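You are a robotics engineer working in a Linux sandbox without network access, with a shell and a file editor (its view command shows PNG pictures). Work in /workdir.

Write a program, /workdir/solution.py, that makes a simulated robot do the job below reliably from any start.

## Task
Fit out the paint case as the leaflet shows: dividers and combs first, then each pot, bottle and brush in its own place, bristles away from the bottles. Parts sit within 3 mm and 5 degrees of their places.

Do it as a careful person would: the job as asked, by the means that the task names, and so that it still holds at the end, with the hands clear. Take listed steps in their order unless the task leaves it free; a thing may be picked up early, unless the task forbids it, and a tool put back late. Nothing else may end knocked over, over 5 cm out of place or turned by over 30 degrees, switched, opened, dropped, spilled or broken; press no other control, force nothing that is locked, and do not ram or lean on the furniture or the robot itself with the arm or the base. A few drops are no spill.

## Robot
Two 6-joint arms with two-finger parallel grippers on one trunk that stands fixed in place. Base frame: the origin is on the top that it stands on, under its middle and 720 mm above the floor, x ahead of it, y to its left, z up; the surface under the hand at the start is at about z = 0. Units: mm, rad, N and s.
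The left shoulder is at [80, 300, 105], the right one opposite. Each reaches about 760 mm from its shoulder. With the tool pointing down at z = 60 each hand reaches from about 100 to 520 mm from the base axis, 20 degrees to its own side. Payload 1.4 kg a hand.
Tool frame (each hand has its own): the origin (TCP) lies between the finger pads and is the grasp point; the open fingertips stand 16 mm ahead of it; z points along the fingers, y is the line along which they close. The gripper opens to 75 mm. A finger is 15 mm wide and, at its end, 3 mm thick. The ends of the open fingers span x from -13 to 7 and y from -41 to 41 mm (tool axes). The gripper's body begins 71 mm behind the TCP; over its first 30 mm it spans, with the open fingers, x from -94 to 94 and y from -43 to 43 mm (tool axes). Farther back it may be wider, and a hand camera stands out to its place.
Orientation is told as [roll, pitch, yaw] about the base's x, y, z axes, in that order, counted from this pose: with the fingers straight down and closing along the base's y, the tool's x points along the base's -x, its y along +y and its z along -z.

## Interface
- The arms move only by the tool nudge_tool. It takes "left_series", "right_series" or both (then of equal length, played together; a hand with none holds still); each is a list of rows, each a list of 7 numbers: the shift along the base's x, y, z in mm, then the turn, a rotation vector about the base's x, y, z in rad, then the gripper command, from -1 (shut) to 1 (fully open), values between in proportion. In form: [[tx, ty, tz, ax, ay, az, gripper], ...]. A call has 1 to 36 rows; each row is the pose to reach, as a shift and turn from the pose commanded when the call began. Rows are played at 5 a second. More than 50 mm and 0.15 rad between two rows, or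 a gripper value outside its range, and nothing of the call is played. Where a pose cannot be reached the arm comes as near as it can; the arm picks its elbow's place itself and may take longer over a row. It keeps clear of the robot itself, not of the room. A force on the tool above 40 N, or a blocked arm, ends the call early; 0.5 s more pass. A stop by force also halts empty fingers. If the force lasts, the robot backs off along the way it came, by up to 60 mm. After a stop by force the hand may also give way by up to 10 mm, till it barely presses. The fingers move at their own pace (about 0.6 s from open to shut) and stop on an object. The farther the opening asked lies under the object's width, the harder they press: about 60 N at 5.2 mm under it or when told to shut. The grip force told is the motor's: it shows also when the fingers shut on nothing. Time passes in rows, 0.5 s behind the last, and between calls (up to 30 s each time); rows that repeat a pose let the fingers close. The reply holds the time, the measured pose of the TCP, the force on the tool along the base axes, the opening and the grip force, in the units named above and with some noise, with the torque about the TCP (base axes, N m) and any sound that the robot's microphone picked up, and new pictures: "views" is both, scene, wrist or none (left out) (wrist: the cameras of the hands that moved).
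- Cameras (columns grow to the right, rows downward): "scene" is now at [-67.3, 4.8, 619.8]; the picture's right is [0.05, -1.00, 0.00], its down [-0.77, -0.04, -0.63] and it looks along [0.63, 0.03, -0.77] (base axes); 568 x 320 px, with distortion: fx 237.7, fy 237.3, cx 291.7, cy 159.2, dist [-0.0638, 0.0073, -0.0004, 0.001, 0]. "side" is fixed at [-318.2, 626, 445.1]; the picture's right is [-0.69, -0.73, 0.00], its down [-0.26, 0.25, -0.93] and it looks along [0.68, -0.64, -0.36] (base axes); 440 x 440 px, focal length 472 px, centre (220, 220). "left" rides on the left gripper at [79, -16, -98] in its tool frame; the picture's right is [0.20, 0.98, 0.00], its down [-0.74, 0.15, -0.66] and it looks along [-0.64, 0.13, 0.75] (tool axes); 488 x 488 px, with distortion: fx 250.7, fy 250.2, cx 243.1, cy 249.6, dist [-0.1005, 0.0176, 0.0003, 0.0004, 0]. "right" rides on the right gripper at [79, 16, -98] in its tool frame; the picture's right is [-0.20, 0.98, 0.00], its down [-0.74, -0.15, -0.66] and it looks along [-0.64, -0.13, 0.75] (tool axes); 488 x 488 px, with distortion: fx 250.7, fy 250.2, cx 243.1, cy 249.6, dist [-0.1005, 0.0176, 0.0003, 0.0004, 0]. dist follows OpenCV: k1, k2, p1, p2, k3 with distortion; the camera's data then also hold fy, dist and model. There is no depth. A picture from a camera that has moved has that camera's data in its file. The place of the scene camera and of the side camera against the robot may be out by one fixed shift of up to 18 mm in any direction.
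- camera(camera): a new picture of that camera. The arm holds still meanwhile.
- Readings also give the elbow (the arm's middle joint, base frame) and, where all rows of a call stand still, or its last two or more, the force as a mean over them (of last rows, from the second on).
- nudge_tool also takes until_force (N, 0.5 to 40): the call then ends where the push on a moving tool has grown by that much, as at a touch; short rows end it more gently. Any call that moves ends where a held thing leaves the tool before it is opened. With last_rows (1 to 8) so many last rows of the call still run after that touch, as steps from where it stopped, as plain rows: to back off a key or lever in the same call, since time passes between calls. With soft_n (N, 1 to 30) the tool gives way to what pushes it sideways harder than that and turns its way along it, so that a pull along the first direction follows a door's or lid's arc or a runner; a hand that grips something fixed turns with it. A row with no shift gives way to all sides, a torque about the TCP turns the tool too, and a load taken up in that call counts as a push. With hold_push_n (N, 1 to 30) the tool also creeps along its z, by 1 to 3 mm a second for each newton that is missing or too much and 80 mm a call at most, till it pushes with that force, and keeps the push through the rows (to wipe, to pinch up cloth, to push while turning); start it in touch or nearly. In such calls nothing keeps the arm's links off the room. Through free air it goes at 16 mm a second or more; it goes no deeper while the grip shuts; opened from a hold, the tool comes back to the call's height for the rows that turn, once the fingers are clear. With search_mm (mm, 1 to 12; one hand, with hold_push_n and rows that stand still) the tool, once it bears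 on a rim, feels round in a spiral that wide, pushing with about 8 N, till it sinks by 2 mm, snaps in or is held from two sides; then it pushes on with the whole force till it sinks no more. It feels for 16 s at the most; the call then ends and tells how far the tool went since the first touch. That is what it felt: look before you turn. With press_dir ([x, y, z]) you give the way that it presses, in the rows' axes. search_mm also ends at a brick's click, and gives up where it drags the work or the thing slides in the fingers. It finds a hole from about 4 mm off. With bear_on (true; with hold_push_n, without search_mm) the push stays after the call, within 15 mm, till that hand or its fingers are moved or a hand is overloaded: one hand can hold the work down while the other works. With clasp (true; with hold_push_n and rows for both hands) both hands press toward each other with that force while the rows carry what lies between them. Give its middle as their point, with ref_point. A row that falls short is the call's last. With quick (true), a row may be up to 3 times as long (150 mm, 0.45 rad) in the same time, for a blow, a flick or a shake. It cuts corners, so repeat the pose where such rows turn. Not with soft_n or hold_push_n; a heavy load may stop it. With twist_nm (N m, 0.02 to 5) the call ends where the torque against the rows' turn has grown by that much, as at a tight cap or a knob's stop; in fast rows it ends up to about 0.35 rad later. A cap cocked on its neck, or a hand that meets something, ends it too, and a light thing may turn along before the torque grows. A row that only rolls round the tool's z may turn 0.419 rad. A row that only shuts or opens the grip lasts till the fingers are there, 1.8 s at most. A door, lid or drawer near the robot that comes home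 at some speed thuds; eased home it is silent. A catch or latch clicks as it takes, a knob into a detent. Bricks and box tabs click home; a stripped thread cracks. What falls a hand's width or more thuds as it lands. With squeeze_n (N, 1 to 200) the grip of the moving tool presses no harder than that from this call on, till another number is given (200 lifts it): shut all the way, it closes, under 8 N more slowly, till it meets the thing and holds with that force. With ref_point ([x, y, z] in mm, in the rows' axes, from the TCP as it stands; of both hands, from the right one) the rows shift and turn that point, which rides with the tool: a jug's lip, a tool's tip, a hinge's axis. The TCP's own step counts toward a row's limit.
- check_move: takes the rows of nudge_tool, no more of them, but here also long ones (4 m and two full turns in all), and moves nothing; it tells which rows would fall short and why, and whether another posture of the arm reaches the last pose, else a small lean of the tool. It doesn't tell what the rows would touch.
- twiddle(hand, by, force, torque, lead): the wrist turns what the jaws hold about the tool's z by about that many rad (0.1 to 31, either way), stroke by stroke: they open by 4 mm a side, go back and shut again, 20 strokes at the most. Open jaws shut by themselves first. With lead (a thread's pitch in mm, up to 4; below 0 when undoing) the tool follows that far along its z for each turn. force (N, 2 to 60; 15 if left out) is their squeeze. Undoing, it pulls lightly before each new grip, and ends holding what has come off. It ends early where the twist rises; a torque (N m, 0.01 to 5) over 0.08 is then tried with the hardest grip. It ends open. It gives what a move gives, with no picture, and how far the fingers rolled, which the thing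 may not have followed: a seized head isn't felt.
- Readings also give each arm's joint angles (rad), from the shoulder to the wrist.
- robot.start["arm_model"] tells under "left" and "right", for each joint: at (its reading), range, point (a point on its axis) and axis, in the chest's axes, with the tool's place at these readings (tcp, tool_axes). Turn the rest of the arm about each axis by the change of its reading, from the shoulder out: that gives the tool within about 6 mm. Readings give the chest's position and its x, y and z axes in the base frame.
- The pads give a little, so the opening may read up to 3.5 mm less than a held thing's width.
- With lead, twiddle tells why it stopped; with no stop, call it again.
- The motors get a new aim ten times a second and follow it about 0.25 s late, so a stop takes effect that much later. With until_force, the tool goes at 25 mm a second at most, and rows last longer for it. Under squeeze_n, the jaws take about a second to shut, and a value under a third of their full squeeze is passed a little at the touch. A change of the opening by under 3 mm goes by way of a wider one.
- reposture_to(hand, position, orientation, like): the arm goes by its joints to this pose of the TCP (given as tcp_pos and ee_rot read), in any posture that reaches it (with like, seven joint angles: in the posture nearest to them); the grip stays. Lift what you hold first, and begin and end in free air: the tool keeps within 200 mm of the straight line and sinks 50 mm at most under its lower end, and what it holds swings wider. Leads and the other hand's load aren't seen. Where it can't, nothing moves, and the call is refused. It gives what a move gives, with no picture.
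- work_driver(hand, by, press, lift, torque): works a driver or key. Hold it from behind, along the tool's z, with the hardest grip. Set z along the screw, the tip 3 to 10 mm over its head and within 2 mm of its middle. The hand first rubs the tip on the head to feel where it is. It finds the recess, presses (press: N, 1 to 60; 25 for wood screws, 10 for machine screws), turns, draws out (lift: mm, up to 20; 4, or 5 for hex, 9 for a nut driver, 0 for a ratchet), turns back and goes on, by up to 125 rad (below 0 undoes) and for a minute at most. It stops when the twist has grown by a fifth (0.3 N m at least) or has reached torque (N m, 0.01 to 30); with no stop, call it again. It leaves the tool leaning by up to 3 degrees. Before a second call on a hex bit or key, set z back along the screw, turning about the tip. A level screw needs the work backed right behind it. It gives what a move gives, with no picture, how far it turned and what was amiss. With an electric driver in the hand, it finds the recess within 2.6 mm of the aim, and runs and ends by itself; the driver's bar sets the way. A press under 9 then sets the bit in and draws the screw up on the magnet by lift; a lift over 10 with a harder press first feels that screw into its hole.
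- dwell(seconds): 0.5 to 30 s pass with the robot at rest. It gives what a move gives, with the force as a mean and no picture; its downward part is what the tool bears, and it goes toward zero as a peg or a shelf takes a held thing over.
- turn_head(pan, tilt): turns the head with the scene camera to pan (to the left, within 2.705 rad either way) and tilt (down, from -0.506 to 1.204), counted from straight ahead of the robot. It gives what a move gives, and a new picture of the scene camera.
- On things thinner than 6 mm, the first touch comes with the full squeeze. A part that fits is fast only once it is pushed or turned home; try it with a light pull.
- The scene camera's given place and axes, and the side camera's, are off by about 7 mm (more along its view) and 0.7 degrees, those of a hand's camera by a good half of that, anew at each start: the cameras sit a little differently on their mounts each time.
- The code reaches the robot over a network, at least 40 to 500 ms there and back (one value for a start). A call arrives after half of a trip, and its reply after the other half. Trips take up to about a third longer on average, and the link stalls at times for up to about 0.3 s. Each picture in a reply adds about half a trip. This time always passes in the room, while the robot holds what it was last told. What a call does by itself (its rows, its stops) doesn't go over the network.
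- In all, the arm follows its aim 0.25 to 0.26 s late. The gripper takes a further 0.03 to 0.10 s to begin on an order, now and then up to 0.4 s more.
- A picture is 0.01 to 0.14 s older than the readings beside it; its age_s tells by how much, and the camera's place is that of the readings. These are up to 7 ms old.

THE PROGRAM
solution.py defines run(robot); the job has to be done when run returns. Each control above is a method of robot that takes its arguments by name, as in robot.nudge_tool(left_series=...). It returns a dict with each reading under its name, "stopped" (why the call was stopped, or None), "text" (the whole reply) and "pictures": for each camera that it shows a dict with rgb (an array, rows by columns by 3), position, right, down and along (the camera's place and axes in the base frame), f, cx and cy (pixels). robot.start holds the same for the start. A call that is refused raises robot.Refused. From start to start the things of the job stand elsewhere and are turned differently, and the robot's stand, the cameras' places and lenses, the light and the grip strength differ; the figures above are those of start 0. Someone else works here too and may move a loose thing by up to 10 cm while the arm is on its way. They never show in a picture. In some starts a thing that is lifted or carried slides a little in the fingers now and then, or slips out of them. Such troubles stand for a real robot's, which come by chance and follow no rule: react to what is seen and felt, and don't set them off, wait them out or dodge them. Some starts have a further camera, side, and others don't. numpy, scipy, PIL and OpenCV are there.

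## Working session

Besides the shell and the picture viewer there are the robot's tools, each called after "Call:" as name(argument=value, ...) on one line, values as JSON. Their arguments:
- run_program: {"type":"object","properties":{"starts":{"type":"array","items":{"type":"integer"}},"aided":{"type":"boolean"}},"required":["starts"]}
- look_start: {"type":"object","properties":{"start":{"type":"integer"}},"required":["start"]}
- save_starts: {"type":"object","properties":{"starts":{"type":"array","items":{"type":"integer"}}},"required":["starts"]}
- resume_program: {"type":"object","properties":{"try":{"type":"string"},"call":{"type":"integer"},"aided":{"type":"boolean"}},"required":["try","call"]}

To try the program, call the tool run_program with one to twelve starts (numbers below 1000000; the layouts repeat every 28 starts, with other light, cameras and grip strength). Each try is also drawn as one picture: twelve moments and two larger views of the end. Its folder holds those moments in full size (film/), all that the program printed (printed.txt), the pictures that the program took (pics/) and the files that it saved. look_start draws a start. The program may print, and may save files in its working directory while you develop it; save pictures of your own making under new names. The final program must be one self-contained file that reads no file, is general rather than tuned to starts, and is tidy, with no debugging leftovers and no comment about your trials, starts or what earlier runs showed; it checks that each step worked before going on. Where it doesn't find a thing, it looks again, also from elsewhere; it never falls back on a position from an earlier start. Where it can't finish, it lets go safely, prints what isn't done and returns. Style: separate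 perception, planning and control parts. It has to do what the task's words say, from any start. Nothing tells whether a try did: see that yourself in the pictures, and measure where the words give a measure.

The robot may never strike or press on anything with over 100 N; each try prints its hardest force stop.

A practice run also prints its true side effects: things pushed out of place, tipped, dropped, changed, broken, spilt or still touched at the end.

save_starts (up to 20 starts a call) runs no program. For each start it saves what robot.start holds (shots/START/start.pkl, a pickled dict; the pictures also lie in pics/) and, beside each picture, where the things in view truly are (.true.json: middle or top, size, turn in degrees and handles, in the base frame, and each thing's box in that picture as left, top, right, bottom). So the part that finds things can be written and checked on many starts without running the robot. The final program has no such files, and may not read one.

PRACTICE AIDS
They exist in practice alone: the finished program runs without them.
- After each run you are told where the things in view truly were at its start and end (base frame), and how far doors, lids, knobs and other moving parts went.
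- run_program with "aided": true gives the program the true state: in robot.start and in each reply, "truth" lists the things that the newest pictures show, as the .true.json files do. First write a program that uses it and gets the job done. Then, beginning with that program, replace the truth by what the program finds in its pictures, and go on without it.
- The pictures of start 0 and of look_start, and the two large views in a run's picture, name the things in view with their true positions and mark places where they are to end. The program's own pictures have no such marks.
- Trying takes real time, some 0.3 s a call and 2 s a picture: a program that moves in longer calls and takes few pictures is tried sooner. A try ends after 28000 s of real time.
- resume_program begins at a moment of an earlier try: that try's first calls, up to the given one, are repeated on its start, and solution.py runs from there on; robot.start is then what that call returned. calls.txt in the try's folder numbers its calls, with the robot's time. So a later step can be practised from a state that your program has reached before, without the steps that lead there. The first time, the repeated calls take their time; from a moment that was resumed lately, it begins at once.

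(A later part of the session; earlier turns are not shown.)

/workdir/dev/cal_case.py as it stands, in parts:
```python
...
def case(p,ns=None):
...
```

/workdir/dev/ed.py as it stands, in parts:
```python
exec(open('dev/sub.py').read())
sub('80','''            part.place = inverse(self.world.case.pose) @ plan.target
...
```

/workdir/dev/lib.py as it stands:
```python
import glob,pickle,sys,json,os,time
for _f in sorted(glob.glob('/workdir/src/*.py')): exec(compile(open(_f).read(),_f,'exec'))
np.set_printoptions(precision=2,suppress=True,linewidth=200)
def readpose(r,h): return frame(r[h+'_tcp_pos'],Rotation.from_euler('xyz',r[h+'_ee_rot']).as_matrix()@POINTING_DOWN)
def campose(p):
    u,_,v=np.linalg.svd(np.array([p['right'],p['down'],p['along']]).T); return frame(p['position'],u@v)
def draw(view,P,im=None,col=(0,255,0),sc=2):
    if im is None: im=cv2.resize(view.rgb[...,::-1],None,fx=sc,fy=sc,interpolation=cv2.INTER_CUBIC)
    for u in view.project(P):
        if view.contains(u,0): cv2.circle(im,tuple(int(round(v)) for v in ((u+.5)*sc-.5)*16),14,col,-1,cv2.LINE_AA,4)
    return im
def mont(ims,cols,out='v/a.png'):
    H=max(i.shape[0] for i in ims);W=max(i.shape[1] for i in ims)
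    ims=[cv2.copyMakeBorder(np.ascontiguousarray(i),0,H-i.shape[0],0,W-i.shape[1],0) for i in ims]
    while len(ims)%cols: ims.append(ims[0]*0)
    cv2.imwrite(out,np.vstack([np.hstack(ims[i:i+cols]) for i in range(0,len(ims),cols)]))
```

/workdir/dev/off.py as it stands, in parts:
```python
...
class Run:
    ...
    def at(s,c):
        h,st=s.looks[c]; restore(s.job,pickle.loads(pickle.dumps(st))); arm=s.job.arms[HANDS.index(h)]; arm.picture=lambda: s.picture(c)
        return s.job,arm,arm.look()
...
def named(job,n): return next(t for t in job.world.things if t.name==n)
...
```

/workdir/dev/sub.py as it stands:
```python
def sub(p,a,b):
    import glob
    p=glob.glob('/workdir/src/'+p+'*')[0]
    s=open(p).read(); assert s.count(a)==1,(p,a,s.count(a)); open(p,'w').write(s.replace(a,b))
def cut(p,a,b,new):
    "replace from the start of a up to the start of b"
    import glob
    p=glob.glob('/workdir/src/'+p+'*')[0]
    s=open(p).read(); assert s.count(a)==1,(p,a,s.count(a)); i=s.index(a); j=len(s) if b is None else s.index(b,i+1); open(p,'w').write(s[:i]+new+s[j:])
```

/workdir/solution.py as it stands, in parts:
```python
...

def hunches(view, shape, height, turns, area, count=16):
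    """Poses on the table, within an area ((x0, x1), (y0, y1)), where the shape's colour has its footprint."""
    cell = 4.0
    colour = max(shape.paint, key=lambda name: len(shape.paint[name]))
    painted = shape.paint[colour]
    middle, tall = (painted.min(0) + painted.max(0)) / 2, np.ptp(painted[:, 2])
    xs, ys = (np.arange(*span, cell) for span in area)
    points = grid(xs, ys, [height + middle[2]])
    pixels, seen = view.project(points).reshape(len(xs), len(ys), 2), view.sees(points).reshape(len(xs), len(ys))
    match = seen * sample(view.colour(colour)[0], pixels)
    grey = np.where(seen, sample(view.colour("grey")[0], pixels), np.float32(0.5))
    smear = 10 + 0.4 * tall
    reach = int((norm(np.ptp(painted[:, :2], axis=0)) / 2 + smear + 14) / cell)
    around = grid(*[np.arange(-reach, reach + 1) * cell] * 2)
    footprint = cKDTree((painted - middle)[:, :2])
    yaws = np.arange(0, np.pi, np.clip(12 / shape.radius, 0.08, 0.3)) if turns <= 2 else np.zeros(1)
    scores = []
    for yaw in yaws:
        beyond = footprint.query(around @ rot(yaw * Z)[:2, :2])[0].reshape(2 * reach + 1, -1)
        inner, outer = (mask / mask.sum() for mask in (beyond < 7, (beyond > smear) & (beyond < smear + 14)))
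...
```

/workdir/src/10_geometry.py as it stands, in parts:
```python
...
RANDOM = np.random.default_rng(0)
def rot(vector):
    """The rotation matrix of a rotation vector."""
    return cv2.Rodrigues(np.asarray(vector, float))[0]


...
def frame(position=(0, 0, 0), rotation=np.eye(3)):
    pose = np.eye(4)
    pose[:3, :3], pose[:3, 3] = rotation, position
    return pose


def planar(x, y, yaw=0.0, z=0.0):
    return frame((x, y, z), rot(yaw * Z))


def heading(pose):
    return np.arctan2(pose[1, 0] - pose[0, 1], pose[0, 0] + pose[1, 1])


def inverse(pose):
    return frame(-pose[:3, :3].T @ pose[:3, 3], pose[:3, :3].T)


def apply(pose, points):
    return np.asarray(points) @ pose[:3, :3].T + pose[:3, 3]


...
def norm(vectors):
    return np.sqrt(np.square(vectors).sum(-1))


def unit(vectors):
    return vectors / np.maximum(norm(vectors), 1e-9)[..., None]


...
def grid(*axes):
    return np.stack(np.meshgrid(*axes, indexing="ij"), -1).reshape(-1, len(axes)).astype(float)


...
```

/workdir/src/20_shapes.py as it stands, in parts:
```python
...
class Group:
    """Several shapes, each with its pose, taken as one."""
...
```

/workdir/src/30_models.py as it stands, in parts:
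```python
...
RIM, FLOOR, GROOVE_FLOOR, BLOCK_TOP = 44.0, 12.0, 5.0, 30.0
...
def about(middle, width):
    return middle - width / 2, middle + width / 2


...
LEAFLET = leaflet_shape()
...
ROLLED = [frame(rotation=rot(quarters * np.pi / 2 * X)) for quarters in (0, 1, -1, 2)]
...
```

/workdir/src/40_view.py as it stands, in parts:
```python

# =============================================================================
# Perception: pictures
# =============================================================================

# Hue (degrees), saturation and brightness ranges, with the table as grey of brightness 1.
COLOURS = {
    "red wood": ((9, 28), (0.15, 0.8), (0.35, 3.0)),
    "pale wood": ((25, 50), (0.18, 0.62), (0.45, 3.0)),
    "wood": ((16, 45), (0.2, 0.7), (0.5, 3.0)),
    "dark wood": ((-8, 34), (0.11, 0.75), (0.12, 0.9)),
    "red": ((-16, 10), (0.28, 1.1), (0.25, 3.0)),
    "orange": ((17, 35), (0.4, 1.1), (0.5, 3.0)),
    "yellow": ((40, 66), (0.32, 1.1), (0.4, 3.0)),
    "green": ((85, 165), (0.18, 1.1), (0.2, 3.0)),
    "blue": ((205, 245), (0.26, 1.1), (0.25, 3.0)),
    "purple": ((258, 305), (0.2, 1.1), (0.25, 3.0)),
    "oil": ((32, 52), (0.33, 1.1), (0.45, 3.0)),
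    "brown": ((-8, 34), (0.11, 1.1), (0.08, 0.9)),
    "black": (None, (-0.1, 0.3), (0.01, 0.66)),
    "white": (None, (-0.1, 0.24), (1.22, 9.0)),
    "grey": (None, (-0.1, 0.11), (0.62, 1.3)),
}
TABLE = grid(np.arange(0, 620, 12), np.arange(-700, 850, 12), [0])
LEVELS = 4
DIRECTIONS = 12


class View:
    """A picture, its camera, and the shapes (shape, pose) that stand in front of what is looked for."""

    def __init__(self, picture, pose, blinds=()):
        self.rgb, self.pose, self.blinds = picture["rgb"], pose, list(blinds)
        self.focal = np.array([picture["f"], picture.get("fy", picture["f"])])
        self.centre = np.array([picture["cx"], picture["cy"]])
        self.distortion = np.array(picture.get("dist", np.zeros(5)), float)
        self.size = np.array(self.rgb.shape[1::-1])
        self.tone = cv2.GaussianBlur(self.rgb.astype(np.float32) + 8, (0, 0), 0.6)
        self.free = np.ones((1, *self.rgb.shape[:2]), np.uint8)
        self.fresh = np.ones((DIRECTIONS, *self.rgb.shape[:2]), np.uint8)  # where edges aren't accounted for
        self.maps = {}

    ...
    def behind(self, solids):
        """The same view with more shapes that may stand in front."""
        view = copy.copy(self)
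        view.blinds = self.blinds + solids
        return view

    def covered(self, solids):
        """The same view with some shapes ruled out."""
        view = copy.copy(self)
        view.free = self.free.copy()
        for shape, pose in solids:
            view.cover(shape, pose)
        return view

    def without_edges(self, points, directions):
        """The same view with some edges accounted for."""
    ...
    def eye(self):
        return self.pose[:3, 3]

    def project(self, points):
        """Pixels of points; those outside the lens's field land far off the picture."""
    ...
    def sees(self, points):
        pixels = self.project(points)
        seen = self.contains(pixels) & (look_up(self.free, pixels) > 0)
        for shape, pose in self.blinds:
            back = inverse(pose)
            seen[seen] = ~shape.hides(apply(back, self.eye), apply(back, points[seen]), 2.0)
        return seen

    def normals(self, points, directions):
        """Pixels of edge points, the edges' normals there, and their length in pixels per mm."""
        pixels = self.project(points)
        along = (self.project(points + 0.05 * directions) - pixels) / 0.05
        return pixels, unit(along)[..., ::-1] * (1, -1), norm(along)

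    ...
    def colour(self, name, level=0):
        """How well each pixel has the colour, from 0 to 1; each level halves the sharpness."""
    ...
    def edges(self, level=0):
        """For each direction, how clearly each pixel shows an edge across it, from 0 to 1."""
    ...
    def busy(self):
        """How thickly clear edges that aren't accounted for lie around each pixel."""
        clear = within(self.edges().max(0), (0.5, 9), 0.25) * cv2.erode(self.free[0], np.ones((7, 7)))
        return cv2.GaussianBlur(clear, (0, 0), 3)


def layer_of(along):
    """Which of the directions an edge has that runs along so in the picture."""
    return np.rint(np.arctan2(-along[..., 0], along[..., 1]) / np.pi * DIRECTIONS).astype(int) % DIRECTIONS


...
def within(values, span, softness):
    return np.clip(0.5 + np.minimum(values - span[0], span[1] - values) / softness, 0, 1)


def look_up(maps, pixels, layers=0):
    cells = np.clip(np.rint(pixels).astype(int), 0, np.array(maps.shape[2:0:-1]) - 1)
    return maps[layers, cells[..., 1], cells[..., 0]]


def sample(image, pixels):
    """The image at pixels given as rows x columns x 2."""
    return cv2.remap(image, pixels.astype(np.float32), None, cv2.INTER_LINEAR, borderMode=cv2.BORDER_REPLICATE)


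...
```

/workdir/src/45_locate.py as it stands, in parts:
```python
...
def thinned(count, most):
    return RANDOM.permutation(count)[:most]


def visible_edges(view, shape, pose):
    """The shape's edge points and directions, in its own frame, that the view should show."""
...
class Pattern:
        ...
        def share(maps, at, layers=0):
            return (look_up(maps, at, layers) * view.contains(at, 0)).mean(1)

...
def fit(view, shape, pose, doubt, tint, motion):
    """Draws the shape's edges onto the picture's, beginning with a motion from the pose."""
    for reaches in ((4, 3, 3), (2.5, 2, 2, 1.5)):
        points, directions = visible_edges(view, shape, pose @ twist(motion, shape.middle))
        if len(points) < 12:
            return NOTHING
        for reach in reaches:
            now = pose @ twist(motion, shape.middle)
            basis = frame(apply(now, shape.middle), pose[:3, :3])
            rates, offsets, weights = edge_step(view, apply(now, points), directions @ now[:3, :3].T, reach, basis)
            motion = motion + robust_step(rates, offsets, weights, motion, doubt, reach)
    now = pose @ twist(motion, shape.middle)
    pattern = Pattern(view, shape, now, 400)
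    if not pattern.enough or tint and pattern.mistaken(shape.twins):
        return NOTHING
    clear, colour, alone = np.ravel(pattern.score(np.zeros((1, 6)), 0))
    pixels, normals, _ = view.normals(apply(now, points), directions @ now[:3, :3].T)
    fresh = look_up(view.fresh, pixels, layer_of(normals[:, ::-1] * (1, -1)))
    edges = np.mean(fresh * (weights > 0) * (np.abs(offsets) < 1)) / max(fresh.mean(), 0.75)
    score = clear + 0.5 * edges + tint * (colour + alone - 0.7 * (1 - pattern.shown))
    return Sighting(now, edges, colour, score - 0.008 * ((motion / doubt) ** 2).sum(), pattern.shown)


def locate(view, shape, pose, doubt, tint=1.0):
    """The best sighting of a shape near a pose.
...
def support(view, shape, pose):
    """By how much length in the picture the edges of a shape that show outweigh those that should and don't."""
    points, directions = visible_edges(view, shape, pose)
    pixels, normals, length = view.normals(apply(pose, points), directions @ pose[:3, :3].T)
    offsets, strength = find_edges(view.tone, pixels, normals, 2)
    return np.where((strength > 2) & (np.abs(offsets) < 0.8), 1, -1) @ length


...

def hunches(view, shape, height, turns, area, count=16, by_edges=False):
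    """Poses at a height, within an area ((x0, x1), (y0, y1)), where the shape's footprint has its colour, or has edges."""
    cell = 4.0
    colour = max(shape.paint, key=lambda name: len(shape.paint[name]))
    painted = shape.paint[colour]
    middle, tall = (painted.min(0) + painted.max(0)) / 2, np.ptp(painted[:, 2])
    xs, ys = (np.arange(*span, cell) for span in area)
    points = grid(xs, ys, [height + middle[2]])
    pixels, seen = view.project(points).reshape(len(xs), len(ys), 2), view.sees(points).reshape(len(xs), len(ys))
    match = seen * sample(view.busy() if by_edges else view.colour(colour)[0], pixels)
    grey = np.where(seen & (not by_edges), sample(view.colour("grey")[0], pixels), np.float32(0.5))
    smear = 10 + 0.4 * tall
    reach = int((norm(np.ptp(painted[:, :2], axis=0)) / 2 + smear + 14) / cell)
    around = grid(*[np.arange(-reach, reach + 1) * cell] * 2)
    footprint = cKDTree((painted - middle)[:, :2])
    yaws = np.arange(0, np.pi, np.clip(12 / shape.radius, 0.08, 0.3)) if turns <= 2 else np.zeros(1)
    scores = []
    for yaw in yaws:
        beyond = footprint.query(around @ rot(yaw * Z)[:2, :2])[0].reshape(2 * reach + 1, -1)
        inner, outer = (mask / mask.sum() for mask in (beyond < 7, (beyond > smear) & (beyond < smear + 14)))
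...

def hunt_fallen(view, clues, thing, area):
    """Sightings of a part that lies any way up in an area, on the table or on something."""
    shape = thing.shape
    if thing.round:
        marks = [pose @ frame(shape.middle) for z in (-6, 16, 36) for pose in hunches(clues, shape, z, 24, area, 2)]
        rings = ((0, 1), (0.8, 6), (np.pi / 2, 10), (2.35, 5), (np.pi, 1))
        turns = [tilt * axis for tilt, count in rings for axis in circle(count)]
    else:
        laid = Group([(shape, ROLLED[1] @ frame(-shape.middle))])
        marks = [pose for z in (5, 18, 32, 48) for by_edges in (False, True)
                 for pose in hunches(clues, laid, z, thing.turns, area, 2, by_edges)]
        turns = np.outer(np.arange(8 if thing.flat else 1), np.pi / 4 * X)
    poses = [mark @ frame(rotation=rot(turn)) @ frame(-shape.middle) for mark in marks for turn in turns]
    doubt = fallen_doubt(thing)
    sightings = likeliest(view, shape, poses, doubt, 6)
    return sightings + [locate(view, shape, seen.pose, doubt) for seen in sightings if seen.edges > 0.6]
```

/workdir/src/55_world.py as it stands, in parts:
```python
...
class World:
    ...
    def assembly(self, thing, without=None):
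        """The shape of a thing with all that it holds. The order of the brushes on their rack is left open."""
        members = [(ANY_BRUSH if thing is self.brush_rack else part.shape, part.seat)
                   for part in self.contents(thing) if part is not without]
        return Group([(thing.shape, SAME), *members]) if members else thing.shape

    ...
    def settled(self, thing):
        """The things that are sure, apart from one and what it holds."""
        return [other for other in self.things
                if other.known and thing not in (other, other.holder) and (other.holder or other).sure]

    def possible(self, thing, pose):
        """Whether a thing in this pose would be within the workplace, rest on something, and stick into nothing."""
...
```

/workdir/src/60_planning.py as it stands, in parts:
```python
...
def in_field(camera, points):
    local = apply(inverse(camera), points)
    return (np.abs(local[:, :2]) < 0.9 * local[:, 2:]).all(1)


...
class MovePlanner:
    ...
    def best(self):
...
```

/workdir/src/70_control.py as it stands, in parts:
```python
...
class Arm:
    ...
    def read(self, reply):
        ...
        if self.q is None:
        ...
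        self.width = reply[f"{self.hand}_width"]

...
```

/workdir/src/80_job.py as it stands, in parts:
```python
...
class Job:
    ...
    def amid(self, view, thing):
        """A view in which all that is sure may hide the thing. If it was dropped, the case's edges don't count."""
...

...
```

View /workdir/v/c.png

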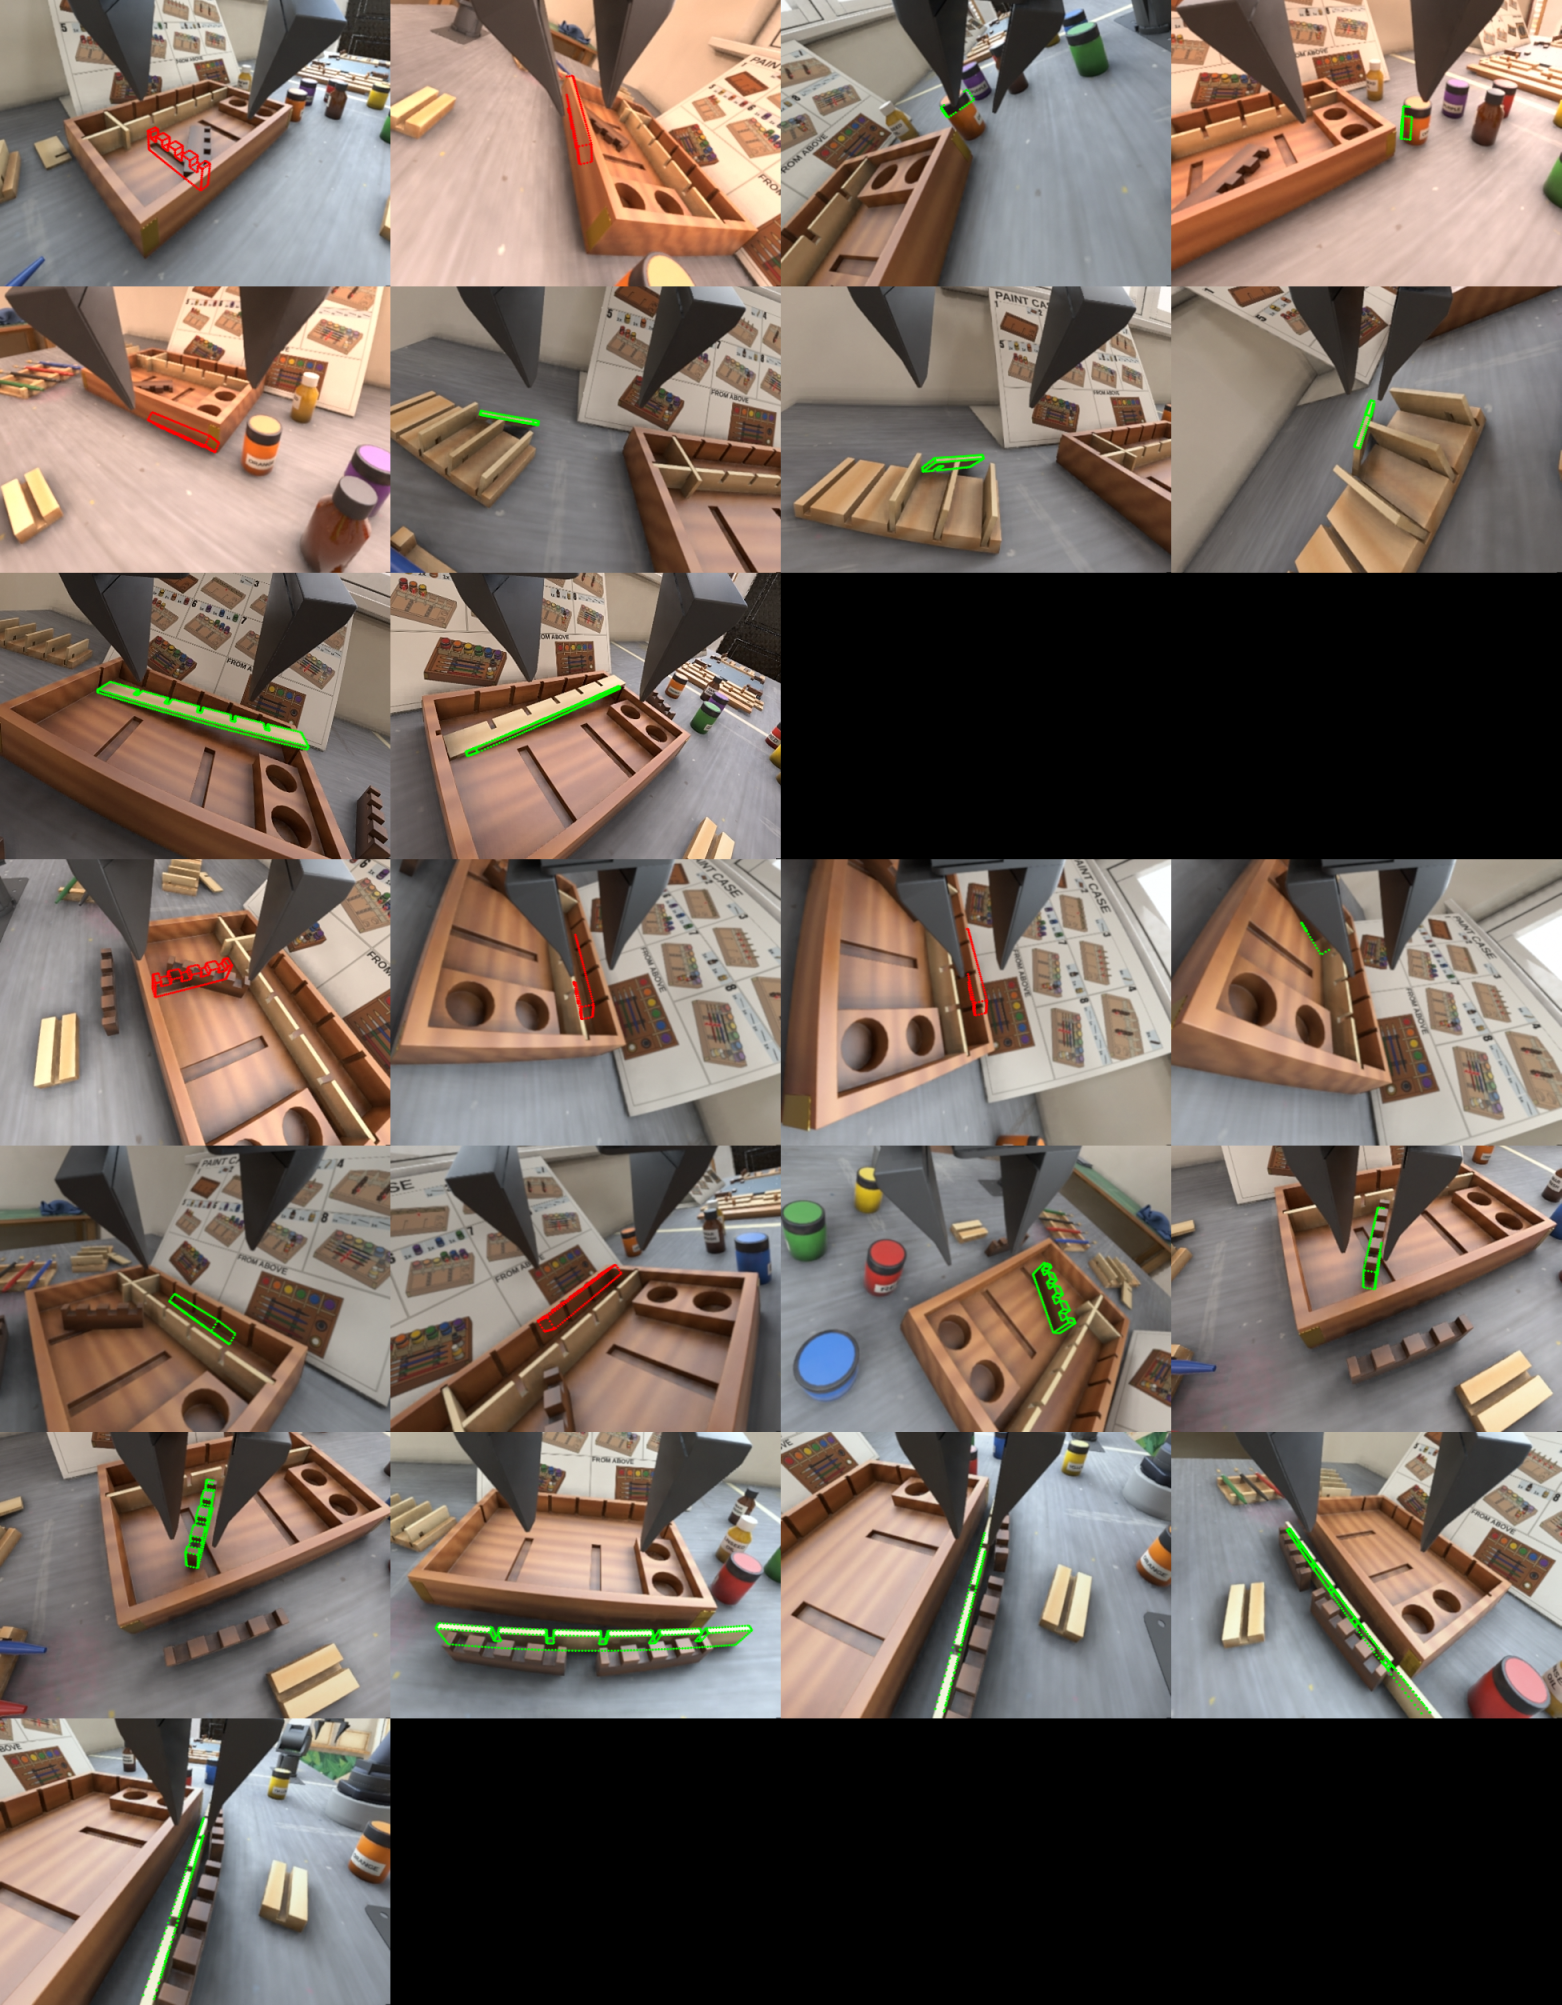

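```bash
cd /workdir; export OMP_NUM_THREADS=1 OPENBLAS_NUM_THREADS=1; cat > /tmp/a.py <<'E'
exec(open('dev/off.py').read())
for name,n,cs in [('034_start12','comb 1',(902,945,948)),('034_start14','comb 1',(1055,1118,1147))]:
    r=Run(name)
    for c in cs:
        job,arm,view=r.at(c); w=job.world; p=named(job,n); t=time.time()
        T=[x for x in r.R[c]['truth'] if n.split()[0] in x['name'] and x['centre'][0]>300][0]; 
        if c==cs[0]: print(T)
        v=job.amid(view,p); m=np.array(T['centre'])+(3,0,1); best=[]
        for k in range(4):
          for yw in (0,90):
            P=planar(*m[:2],np.radians(T['yaw']+yw),m[2])@ROLLED[k]@frame(-p.shape.middle)
            for tint in (0,1): 
                s=locate(v,p.shape,P,(5,5,5,.1,.1,.1),tint)
                if s.pose is not None: best.append((support(v,p.shape,s.pose),s.edges,s.score,s.colour,tint,k,yw,s.pose))
        best.sort(key=lambda b:-b[0]); print(c,[np.array(b[:7]).round(2).tolist() for b in best[:3]]); true=best[0][-1]; mid=apply(true,p.shape.middle); print('  true',mid,heading(true@inverse(ROLLED[best[0][5]]))*57%180)
        solids = [(other.shape, other.pose) for other in w.settled(p) if other is not w.case]
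        clues=v.covered(solids+[(LEAFLET,w.leaflet.pose)]); laid = Group([(p.shape, ROLLED[1] @ frame(-p.shape.middle))])
        for z in (18,32):
            print('  ',z,[np.r_[h[:2,3]-mid[:2],heading(h)*57%180].round().tolist() for h in hunches(clues,laid,z,2,[about(x,300) for x in mid[:2]],3,True)])
E
python /tmp/a.py
```

```text
{'name': 'brush comb', 'centre': [363.0, 35.0, 18.0], 'size': [12.0, 96.0, 30.0], 'yaw': 68.0, 'tilt': 90, 'foot_top_z': [12.0, 24.0]}
902 [[-28.34, 0.4, 0.07, 0.05, 1.0, 2.0, 90.0], [-35.47, 0.27, 0.16, -0.04, 0.0, 3.0, 90.0], [-39.03, 0.37, 0.26, 0.02, 0.0, 0.0, 90.0]]
  true [359.39  30.29  17.31] 150.05667411358786
   18 [[14.0, -50.0, 95.0], [18.0, -58.0, 122.0], [22.0, -74.0, 95.0]]
   32 [[14.0, -62.0, 108.0], [2.0, -34.0, 108.0], [2.0, -58.0, 81.0]]
945 [[93.56, 0.9, 0.93, 0.48, 1.0, 2.0, 90.0], [54.68, 0.76, 0.66, 0.45, 0.0, 2.0, 90.0], [25.32, 0.76, 0.56, 0.38, 0.0, 3.0, 90.0]]
  true [363.04  33.3   20.29] 134.55766617395668
   18 [[26.0, -34.0, 135.0], [18.0, -22.0, 108.0], [14.0, -14.0, 81.0]]
   32 [[2.0, -22.0, 108.0], [10.0, -34.0, 135.0], [-2.0, -14.0, 81.0]]
948 [[26.23, 0.83, 0.69, 0.57, 0.0, 2.0, 90.0], [17.96, 0.76, 0.72, 0.48, 0.0, 3.0, 90.0], [8.22, 0.67, 0.81, 0.76, 1.0, 3.0, 90.0]]
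  true [364.85  34.28  17.46] 151.74166961838165
   18 [[22.0, -22.0, 95.0], [18.0, -18.0, 68.0], [26.0, 6.0, 81.0]]
   32 [[2.0, -42.0, 95.0], [6.0, -14.0, 81.0], [-2.0, -38.0, 68.0]]
{'name': 'brush comb', 'centre': [348.0, 85.0, 27.0], 'size': [12.0, 96.0, 30.0], 'yaw': -121.0, 'tilt': 0, 'foot_top_z': [12.0, 42.0]}
1055 [[132.96, 0.9, 0.8, 0.57, 0.0, 0.0, 90.0], [128.94, 0.89, 1.32, 0.57, 1.0, 0.0, 90.0], [29.24, 0.74, 1.21, 0.7, 1.0, 3.0, 90.0]]
  true [348.5   85.27  26.53] 148.69298401227206
   18 [[2.0, 2.0, 149.0], [2.0, 6.0, 122.0], [-18.0, 18.0, 149.0]]
   32 [[-2.0, -6.0, 149.0], [-6.0, -2.0, 122.0], [-26.0, 2.0, 149.0]]
1118 [[117.16, 0.89, 1.23, 0.59, 1.0, 0.0, 90.0], [117.04, 0.89, 0.68, 0.57, 0.0, 0.0, 90.0], [36.15, 0.72, 1.24, 0.78, 1.0, 3.0, 90.0]]
  true [351.63  84.92  25.62] 147.5185431435312
   18 [[10.0, 10.0, 95.0], [-2.0, 14.0, 135.0], [2.0, 38.0, 162.0]]
   32 [[-6.0, -10.0, 135.0], [2.0, -6.0, 108.0], [-22.0, 18.0, 176.0]]
1147 [[93.74, 0.89, 0.71, 0.63, 0.0, 0.0, 90.0], [87.18, 0.88, 1.33, 0.65, 1.0, 0.0, 90.0], [35.68, 0.67, 1.3, 0.81, 1.0, 3.0, 90.0]]
  true [350.41  86.2   27.54] 148.2454267612494
   18 [[-6.0, 14.0, 135.0], [-22.0, 22.0, 108.0], [-26.0, 30.0, 135.0]]
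   32 [[-6.0, -6.0, 135.0], [-14.0, -6.0, 108.0], [-26.0, 10.0, 135.0]]
```

```bash
cd /workdir; export OMP_NUM_THREADS=1 OPENBLAS_NUM_THREADS=1; head -c 1500 dev/fallen.py; cat > /tmp/p.py <<'E'
exec(open('dev/sub.py').read())
sub('45','''def hunches(view, shape, height, turns, area, count=16, by_edges=False):
    """Poses at a height, within an area ((x0, x1), (y0, y1)), where the shape's footprint has its colour, or has edges."""''',
'''def hunches(view, shape, height, turns, area, count=16):
    """Poses on the table, within an area ((x0, x1), (y0, y1)), where the shape's colour has its footprint."""''')
sub('45','''    match = seen * sample(view.busy() if by_edges else view.colour(colour)[0], pixels)
    grey = np.where(seen & (not by_edges), sample(view.colour("grey")[0], pixels), np.float32(0.5))
''','''    match = seen * sample(view.colour(colour)[0], pixels)
    grey = np.where(seen, sample(view.colour("grey")[0], pixels), np.float32(0.5))
''')
sub('45','''    colour = max(shape.paint, key=lambda name: len(shape.paint[name]))
    painted =''','''    colour = main_colour(shape)
    painted =''')
sub('45','''def hunches(view''','''def main_colour(shape):
    return max(shape.paint, key=lambda name: len(shape.paint[name]))


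def hunches(view''')
sub('45','''    return np.where((strength > 2) & (np.abs(offsets) < 0.8), 1, -1) @ length''','''    return np.where((strength > 2) & (np.abs(offsets) < 0.8), 1, -1) @ (length * view.is_fresh(pixels, normals))''')
sub('45','''    pixels, normals, _ = view.normals(apply(now, points), directions @ now[:3, :3].T)
    fresh = look_up(view.fresh, pixels, layer_of(normals[:, ::-1] * (1, -1)))
''','''    fresh = view.is_fresh(*view.normals(apply(now, points), directions @ now[:3, :3].T)[:2])
''')
sub('40','''    def normals(self, points''','''    def is_fresh(self, pixels, normals):
        return look_up(self.fresh, pixels, layer_of(normals[:, ::-1] * (1, -1)))

    def normals(self, points''')
sub('40','''        clear = within(self.edges().max(0), (0.5, 9), 0.25) * cv2.erode(self.free[0], np.ones((7, 7)))
        return cv2.GaussianBlur(clear, (0, 0), 3)''','''        clear = within(self.edges().max(0), (0.5, 9), 0.25) * cv2.erode(self.free[0], np.ones((7, 7)))
        return cv2.GaussianBlur(clear, (0, 0), 4)[None]''')
cut('45','def hunt_fallen',None,'''
# =============================================================================
# Perception: a part that lies any way up
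# =============================================================================

ASPECTS = np.unique(unit(grid(*[np.arange(-1.5, 2)] * 3, )).round(6), axis=0) @ rot((0.1, 0.15, 0.2))
CHANCE = (0.22, 0.28, 0.3, 0.3)  # how clear an edge may look by chance, at each level of sharpness


@functools.cache
def aspects(shape, count=64):
    """The shape's edges from each of the aspects: points about its middle, and directions scaled by their share."""
    rows = []
    for way in ASPECTS:
        points, directions = shape.edges(shape.middle + 220 * way)
        kept = np.resize(thinned(len(points), count), count)
        rows.append((points[kept] - shape.middle, directions[kept] * len(points) / count))
    return np.array(rows, np.float32).transpose(1, 0, 2, 3)


class Swarm:
    """Many guesses at the pose of a part within an area. They climb towards the edges in several views."""

    CELL = 5.0

    def __init__(self, views, part, area):
        self.views, self.part, self.shape = views, part, part.shape
        axes = [np.arange(*span, self.CELL) for span in (*area, (2, 85))]
        self.cells, self.counts = grid(*axes), [len(axis) for axis in axes]
        self.seen = [np.r_[view.sees(self.cells), False] for view in views]
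        clues = [np.where(seen[:-1], look_up(self.clue(view), view.project(self.cells)), 0.12)
                 for view, seen in zip(views, self.seen)]
        self.clues = np.r_[np.prod(clues, 0) ** (1 / len(views)), 0] * np.any(self.seen, 0)

    def clue(self, view):
        """Where the part may show in a view. Wood is told from wood by its edges."""
        if self.part.flat:
            return 0.02 + view.busy()
        return (0.03 + view.colour(main_colour(self.shape), 2)) * (0.4 + view.busy())

    def cell_of(self, points):
        index = np.rint((points - self.cells[0]) / self.CELL).astype(int)
        index[..., 2] = np.maximum(index[..., 2], 0)
        inside = ((index >= 0) & (index < self.counts)).all(-1)
        return np.where(inside, index @ (self.counts[1] * self.counts[2], self.counts[2], 1), -1)

    def scatter(self, count):
        """Guesses that cover the clues well, and mostly rest on the table or in the case."""
        painted = self.shape.paint[main_colour(self.shape)] - self.shape.middle
        attitudes = Rotation.from_matrix([pose[:3, :3] for pose in (*self.part.attitudes, ROLLED[3])])
        tilts = RANDOM.normal(size=(count, 3)) * RANDOM.choice((0.02, 0.12, 0.4), (count, 1))
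        turns = (Rotation.from_rotvec(RANDOM.uniform(-np.pi, np.pi, (count, 1)) * Z) * Rotation.from_rotvec(tilts)
                 * attitudes[RANDOM.integers(len(attitudes), size=count)]).as_matrix()
        chances = self.clues[:-1] ** 3
        middles = RANDOM.choice(self.cells, count, p=chances / chances.sum()) + 3 * RANDOM.normal(size=(count, 3))
        middles -= (turns @ RANDOM.choice(painted, count)[..., None])[..., 0]
        depths = -(turns[:, 2] @ (self.shape.corners - self.shape.middle).T).min(1)
        middles[:, 2] = depths + RANDOM.choice((0, FLOOR, 27, RIM), count, p=(0.45, 0.35, 0.08, 0.12))
        cover = self.clues[self.cell_of(middles[:, None] + RANDOM.choice(painted, 16) @ turns.transpose(0, 2, 1))]
        kept = np.argsort(-np.sqrt(cover).mean(1))[:count // 8]
        return middles[kept], turns[kept]

    def evidence(self, middles, turns, level):
        """For each guess, by how much length in the pictures its edges show better than by chance."""
        total = np.zeros(len(middles))
        for view, seen in zip(self.views, self.seen):
            aspect = (((view.eye - middles)[:, None] @ turns)[:, 0] @ ASPECTS.T).argmax(1)
            points, directions = aspects(self.shape)[:, aspect] @ turns.transpose(0, 2, 1)
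            points += middles[:, None]
            pixels = view.project(points)
            along = (view.project(points + 0.02 * directions) - pixels) / 0.02
            clear = look_up(view.edges(level), pixels, layer_of(along)) - CHANCE[level]
            total += (clear * norm(along) * seen[self.cell_of(points)]).sum(1)
        return total

    def climb(self, middles, turns, stride, tries, level, kept):
        """Lets each guess try some steps and take the best; gives the best of the guesses that result."""
        lever = np.maximum(norm(self.shape.size * (1 - np.eye(3))) / 2, 16)
        best = self.evidence(middles, turns, level)
        for _ in range(tries):
            steps = RANDOM.normal(size=(len(middles), 6)) * stride * RANDOM.uniform(0.2, 1.2, (len(middles), 1))
            moved, turned = middles + steps[:, :3], turns @ Rotation.from_rotvec(steps[:, 3:] / lever).as_matrix()
            merit = self.evidence(moved, turned, level)
            better = merit > best
            middles[better], turns[better], best[better] = moved[better], turned[better], merit[better]
        order = np.argsort(-best)[:kept]
        return middles[order], turns[order]

    def poses(self):
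        if not self.clues.any():
            return []
        middles, turns = self.scatter(100000)
        for stage in ((0, 0, 3, 2000), (5, 6, 3, 600), (4, 12, 2, 150), (3, 30, 2, 30)):
            middles, turns = self.climb(middles, turns, *stage)
        others = [rot(np.pi * axis) for axis in (0 * X, X, Y, Z)]
        middles, turns = np.tile(middles, (len(others), 1)), np.vstack([turns @ other for other in others])
        for stage in ((3, 25, 2, 60), (2, 40, 1, 24), (1, 60, 1, 12)):
            middles, turns = self.climb(middles, turns, *stage)
        return [frame(middle, turn) @ frame(-self.shape.middle) for middle, turn in zip(middles, turns)]
''')
sub('45','''* 3, ))''','''* 3))''')
E
python /tmp/p.py; cat > dev/lodged.py <<'E'
exec(open('dev/off.py').read())
def cleared(w,view,thing):
    out=view.behind([(o.shape,o.pose) for o in w.settled(thing)]).covered([(LEAFLET,w.leaflet.pose),*view.blinds])
    P=[];D=[]
    for o in w.settled(thing):
        if o.holder or o is w.leaflet: continue
        A=w.assembly(o,thing)
        if not in_field(view.pose,apply(o.pose,o.bulk)).any() or norm(o.pose[:3,3]-thing.pose[:3,3])>250+o.shape.radius: continue
        s=locate(view,A,o.pose,(5,5,3,.01,.01,.03))
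        if s.edges>.5:
            p,d=visible_edges(view,A,s.pose); P.append(apply(s.pose,p)); D.append(d@s.pose[:3,:3].T)
    return out.without_edges(np.vstack(P),np.vstack(D)) if P else out
CASES={'a':[('034_start12','comb 1',(902,919,945)),('034_start12','comb 1',(902,948)),('034_start14','short divider 2',(595,598)),('034_start13','long divider',(130,133))],
'b':[('034_start14','comb 1',(1055,1118,1122)),('034_start14','comb 1',(1147,)),('034_start15','long divider',(132,144)),('034_start12','short divider 2',(883,886))]}
ims=[]
for name,n,cs in CASES[sys.argv[1]]:
    r=Run(name); views=[]; t=time.time()
    job,arm,view=r.at(cs[0]); centre=named(job,n).pose[:2,3].copy()
    for c in cs:
        job,arm,view=r.at(c); w=job.world; p=named(job,n); views.append(cleared(w,view,p))
    T=[np.array(x['centre']) for x in r.R[c]['truth'] if n.split()[0] in x['name']]; t1=time.time()
    S=Swarm(views,p,[about(x,400) for x in centre]); out=[]
    for pose in S.poses():
        F=[fit(v,p.shape,pose,np.array((2,2,2,.02,.02,.02)),1,np.zeros(6)) for v in views]
        sup=[support(v,p.shape,f.pose) if f.pose is not None else 0 for v,f in zip(views,F)]; m=apply(pose,p.shape.middle)
        out.append((sum(sup),w.possible(p,pose),np.array(sup).round(),np.array([f.edges for f in F]),pose[:3,2],'off %.0f'%min(norm(m-x) for x in T),pose))
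    out.sort(key=lambda o:-o[0]); print(name,n,'%.0fs %.0fs'%(t1-t,time.time()-t1))
    for o in out[:2]+out[-1:]: print('   ',*o[1:-1],flush=True)
    for v in views: ims.append(draw(v,apply(out[0][-1],visible_edges(v,p.shape,out[0][-1])[0]),sc=1)[::-1,::-1][130:])
mont(ims,5,'v/%s.png'%sys.argv[1])
E
(python dev/lodged.py a > /tmp/w1.txt 2>&1 & python dev/lodged.py b > /tmp/w2.txt 2>&1; wait); cat /tmp/w1.txt /tmp/w2.txt
```

```text
exec(open('dev/off.py').read())
ims=[]
for run,name,calls in (('027_start18','blue',(432,435,439,447,450,454,465,468)),('027_start20','orange',(324,328,331,345,348,358,368,371)),('027_start23','blue',(593,597,600,612,616,625,635,639))):
    r=Run(run)
    for c in calls:
        job,arm,view=r.at(c); w=job.world; part=named(job,name+' pot')
        tr=[t for t in r.R[c]['truth'] if t['name']==name+' paint pot'][0]
        view.blinds+=w.solids(o for o in w.things if o is part or not (o.holder or o).sure)
        area=[about(m+d,300) for m,d in zip(tr['centre'][:2],(40,-30))]
        t=time.time(); s=hunt_fallen(view,part.shape,area); t=time.time()-t; u=hunt(view,part.shape,0,24,area)
        if s.pose is None: print(run,c,'none'); continue
        print(run,c,'d%.0f'%norm(view.eye-tr['centre']),'e%.2f c%.2f s%.2f sh%.2f'%s[1:],apply(s.pose,part.shape.middle)-tr['centre'],'tilt %.0f/%d'%(np.degrees(np.arccos(s.pose[2,2])),tr['tilt']),'az %.0f'%np.degrees(np.arctan2(s.pose[1,2],s.pose[0,2])),'%.1fs'%t,'| upright e%.2f s%.2f'%(u.edges,u.score),flush=True)
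        im=draw(view,apply(s.pose,visible_edges(view,part.shape,s.pose)[0]),sc=2); x,y=np.clip((view.project(np.array(tr['centre']))*2).astype(int),110,866); ims.append(im[y-110:y+110,x-110:x+110])
mont(ims,8)
034_start12 comb 1 6s 12s
    True [ 49.  82. 118.] [0.81 0.88 0.88] [-0.72 -0.7   0.03] off 3
    True [ 48.  85. 116.] [0.86 0.9  0.88] [-0.73 -0.68  0.03] off 4
    True [-21.  26. -19.] [0.55 0.7  0.56] [-0.79 -0.6   0.17] off 3
034_start12 comb 1 5s 8s
    True [ 0. 22.] [0.   0.72] [-0.42  0.88  0.2 ] off 185
    True [ 0. 16.] [0.   0.64] [-0.44  0.89 -0.08] off 189
    True [-14. -10.] [0.36 0.55] [ 0.42 -0.87 -0.26] off 184
034_start14 short divider 2 3s 9s
    True [110.  81.] [0.96 0.88] [-0.64 -0.58  0.5 ] off 4
    True [105.  74.] [0.9  0.85] [-0.63 -0.58  0.51] off 8
    True [45.  9.] [0.75 0.58] [ 0.59  0.49 -0.64] off 7
034_start13 long divider 2s 9s
    False [219. 266.] [0.95 0.88] [ 1.    0.01 -0.07] off 5
    False [219. 259.] [0.96 0.86] [ 1.    0.04 -0.08] off 5
    False [-12. 108.] [0.59 0.7 ] [0.98 0.09 0.19] off 8
034_start14 comb 1 6s 13s
    True [127. 103.  93.] [0.89 0.9  0.88] [-0.02  0.02  1.  ] off 3
    True [129. 106.  80.] [0.9  0.91 0.83] [-0.04 -0.02  1.  ] off 3
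    True [-46. -25.  -8.] [0.48 0.44 0.61] [ 0.13  0.19 -0.97] off 5
034_start14 comb 1 3s 5s
    False [90.] [0.91] [ 0.81 -0.06  0.59] off 156
    True [88.] [0.95] [-0.62  0.01  0.78] off 130
    True [16.] [0.66] [ 0.63  0.2  -0.75] off 142
034_start15 long divider 5s 10s
    True [265. 278.] [0.9  0.97] [-0.43 -0.02  0.9 ] off 10
    True [249. 273.] [0.91 0.97] [-0.43 -0.    0.9 ] off 11
    True [ 61. -33.] [0.84 0.83] [ 0.45 -0.   -0.89] off 29
034_start12 short divider 2 3s 9s
    True [104.  82.] [0.94 0.97] [-0.07  0.99 -0.08] off 3
    True [61. 51.] [0.86 0.96] [-0.07  0.99  0.1 ] off 3
    True [-30. -37.] [0.46 0.51] [-0.2   0.96  0.21] off 7
```

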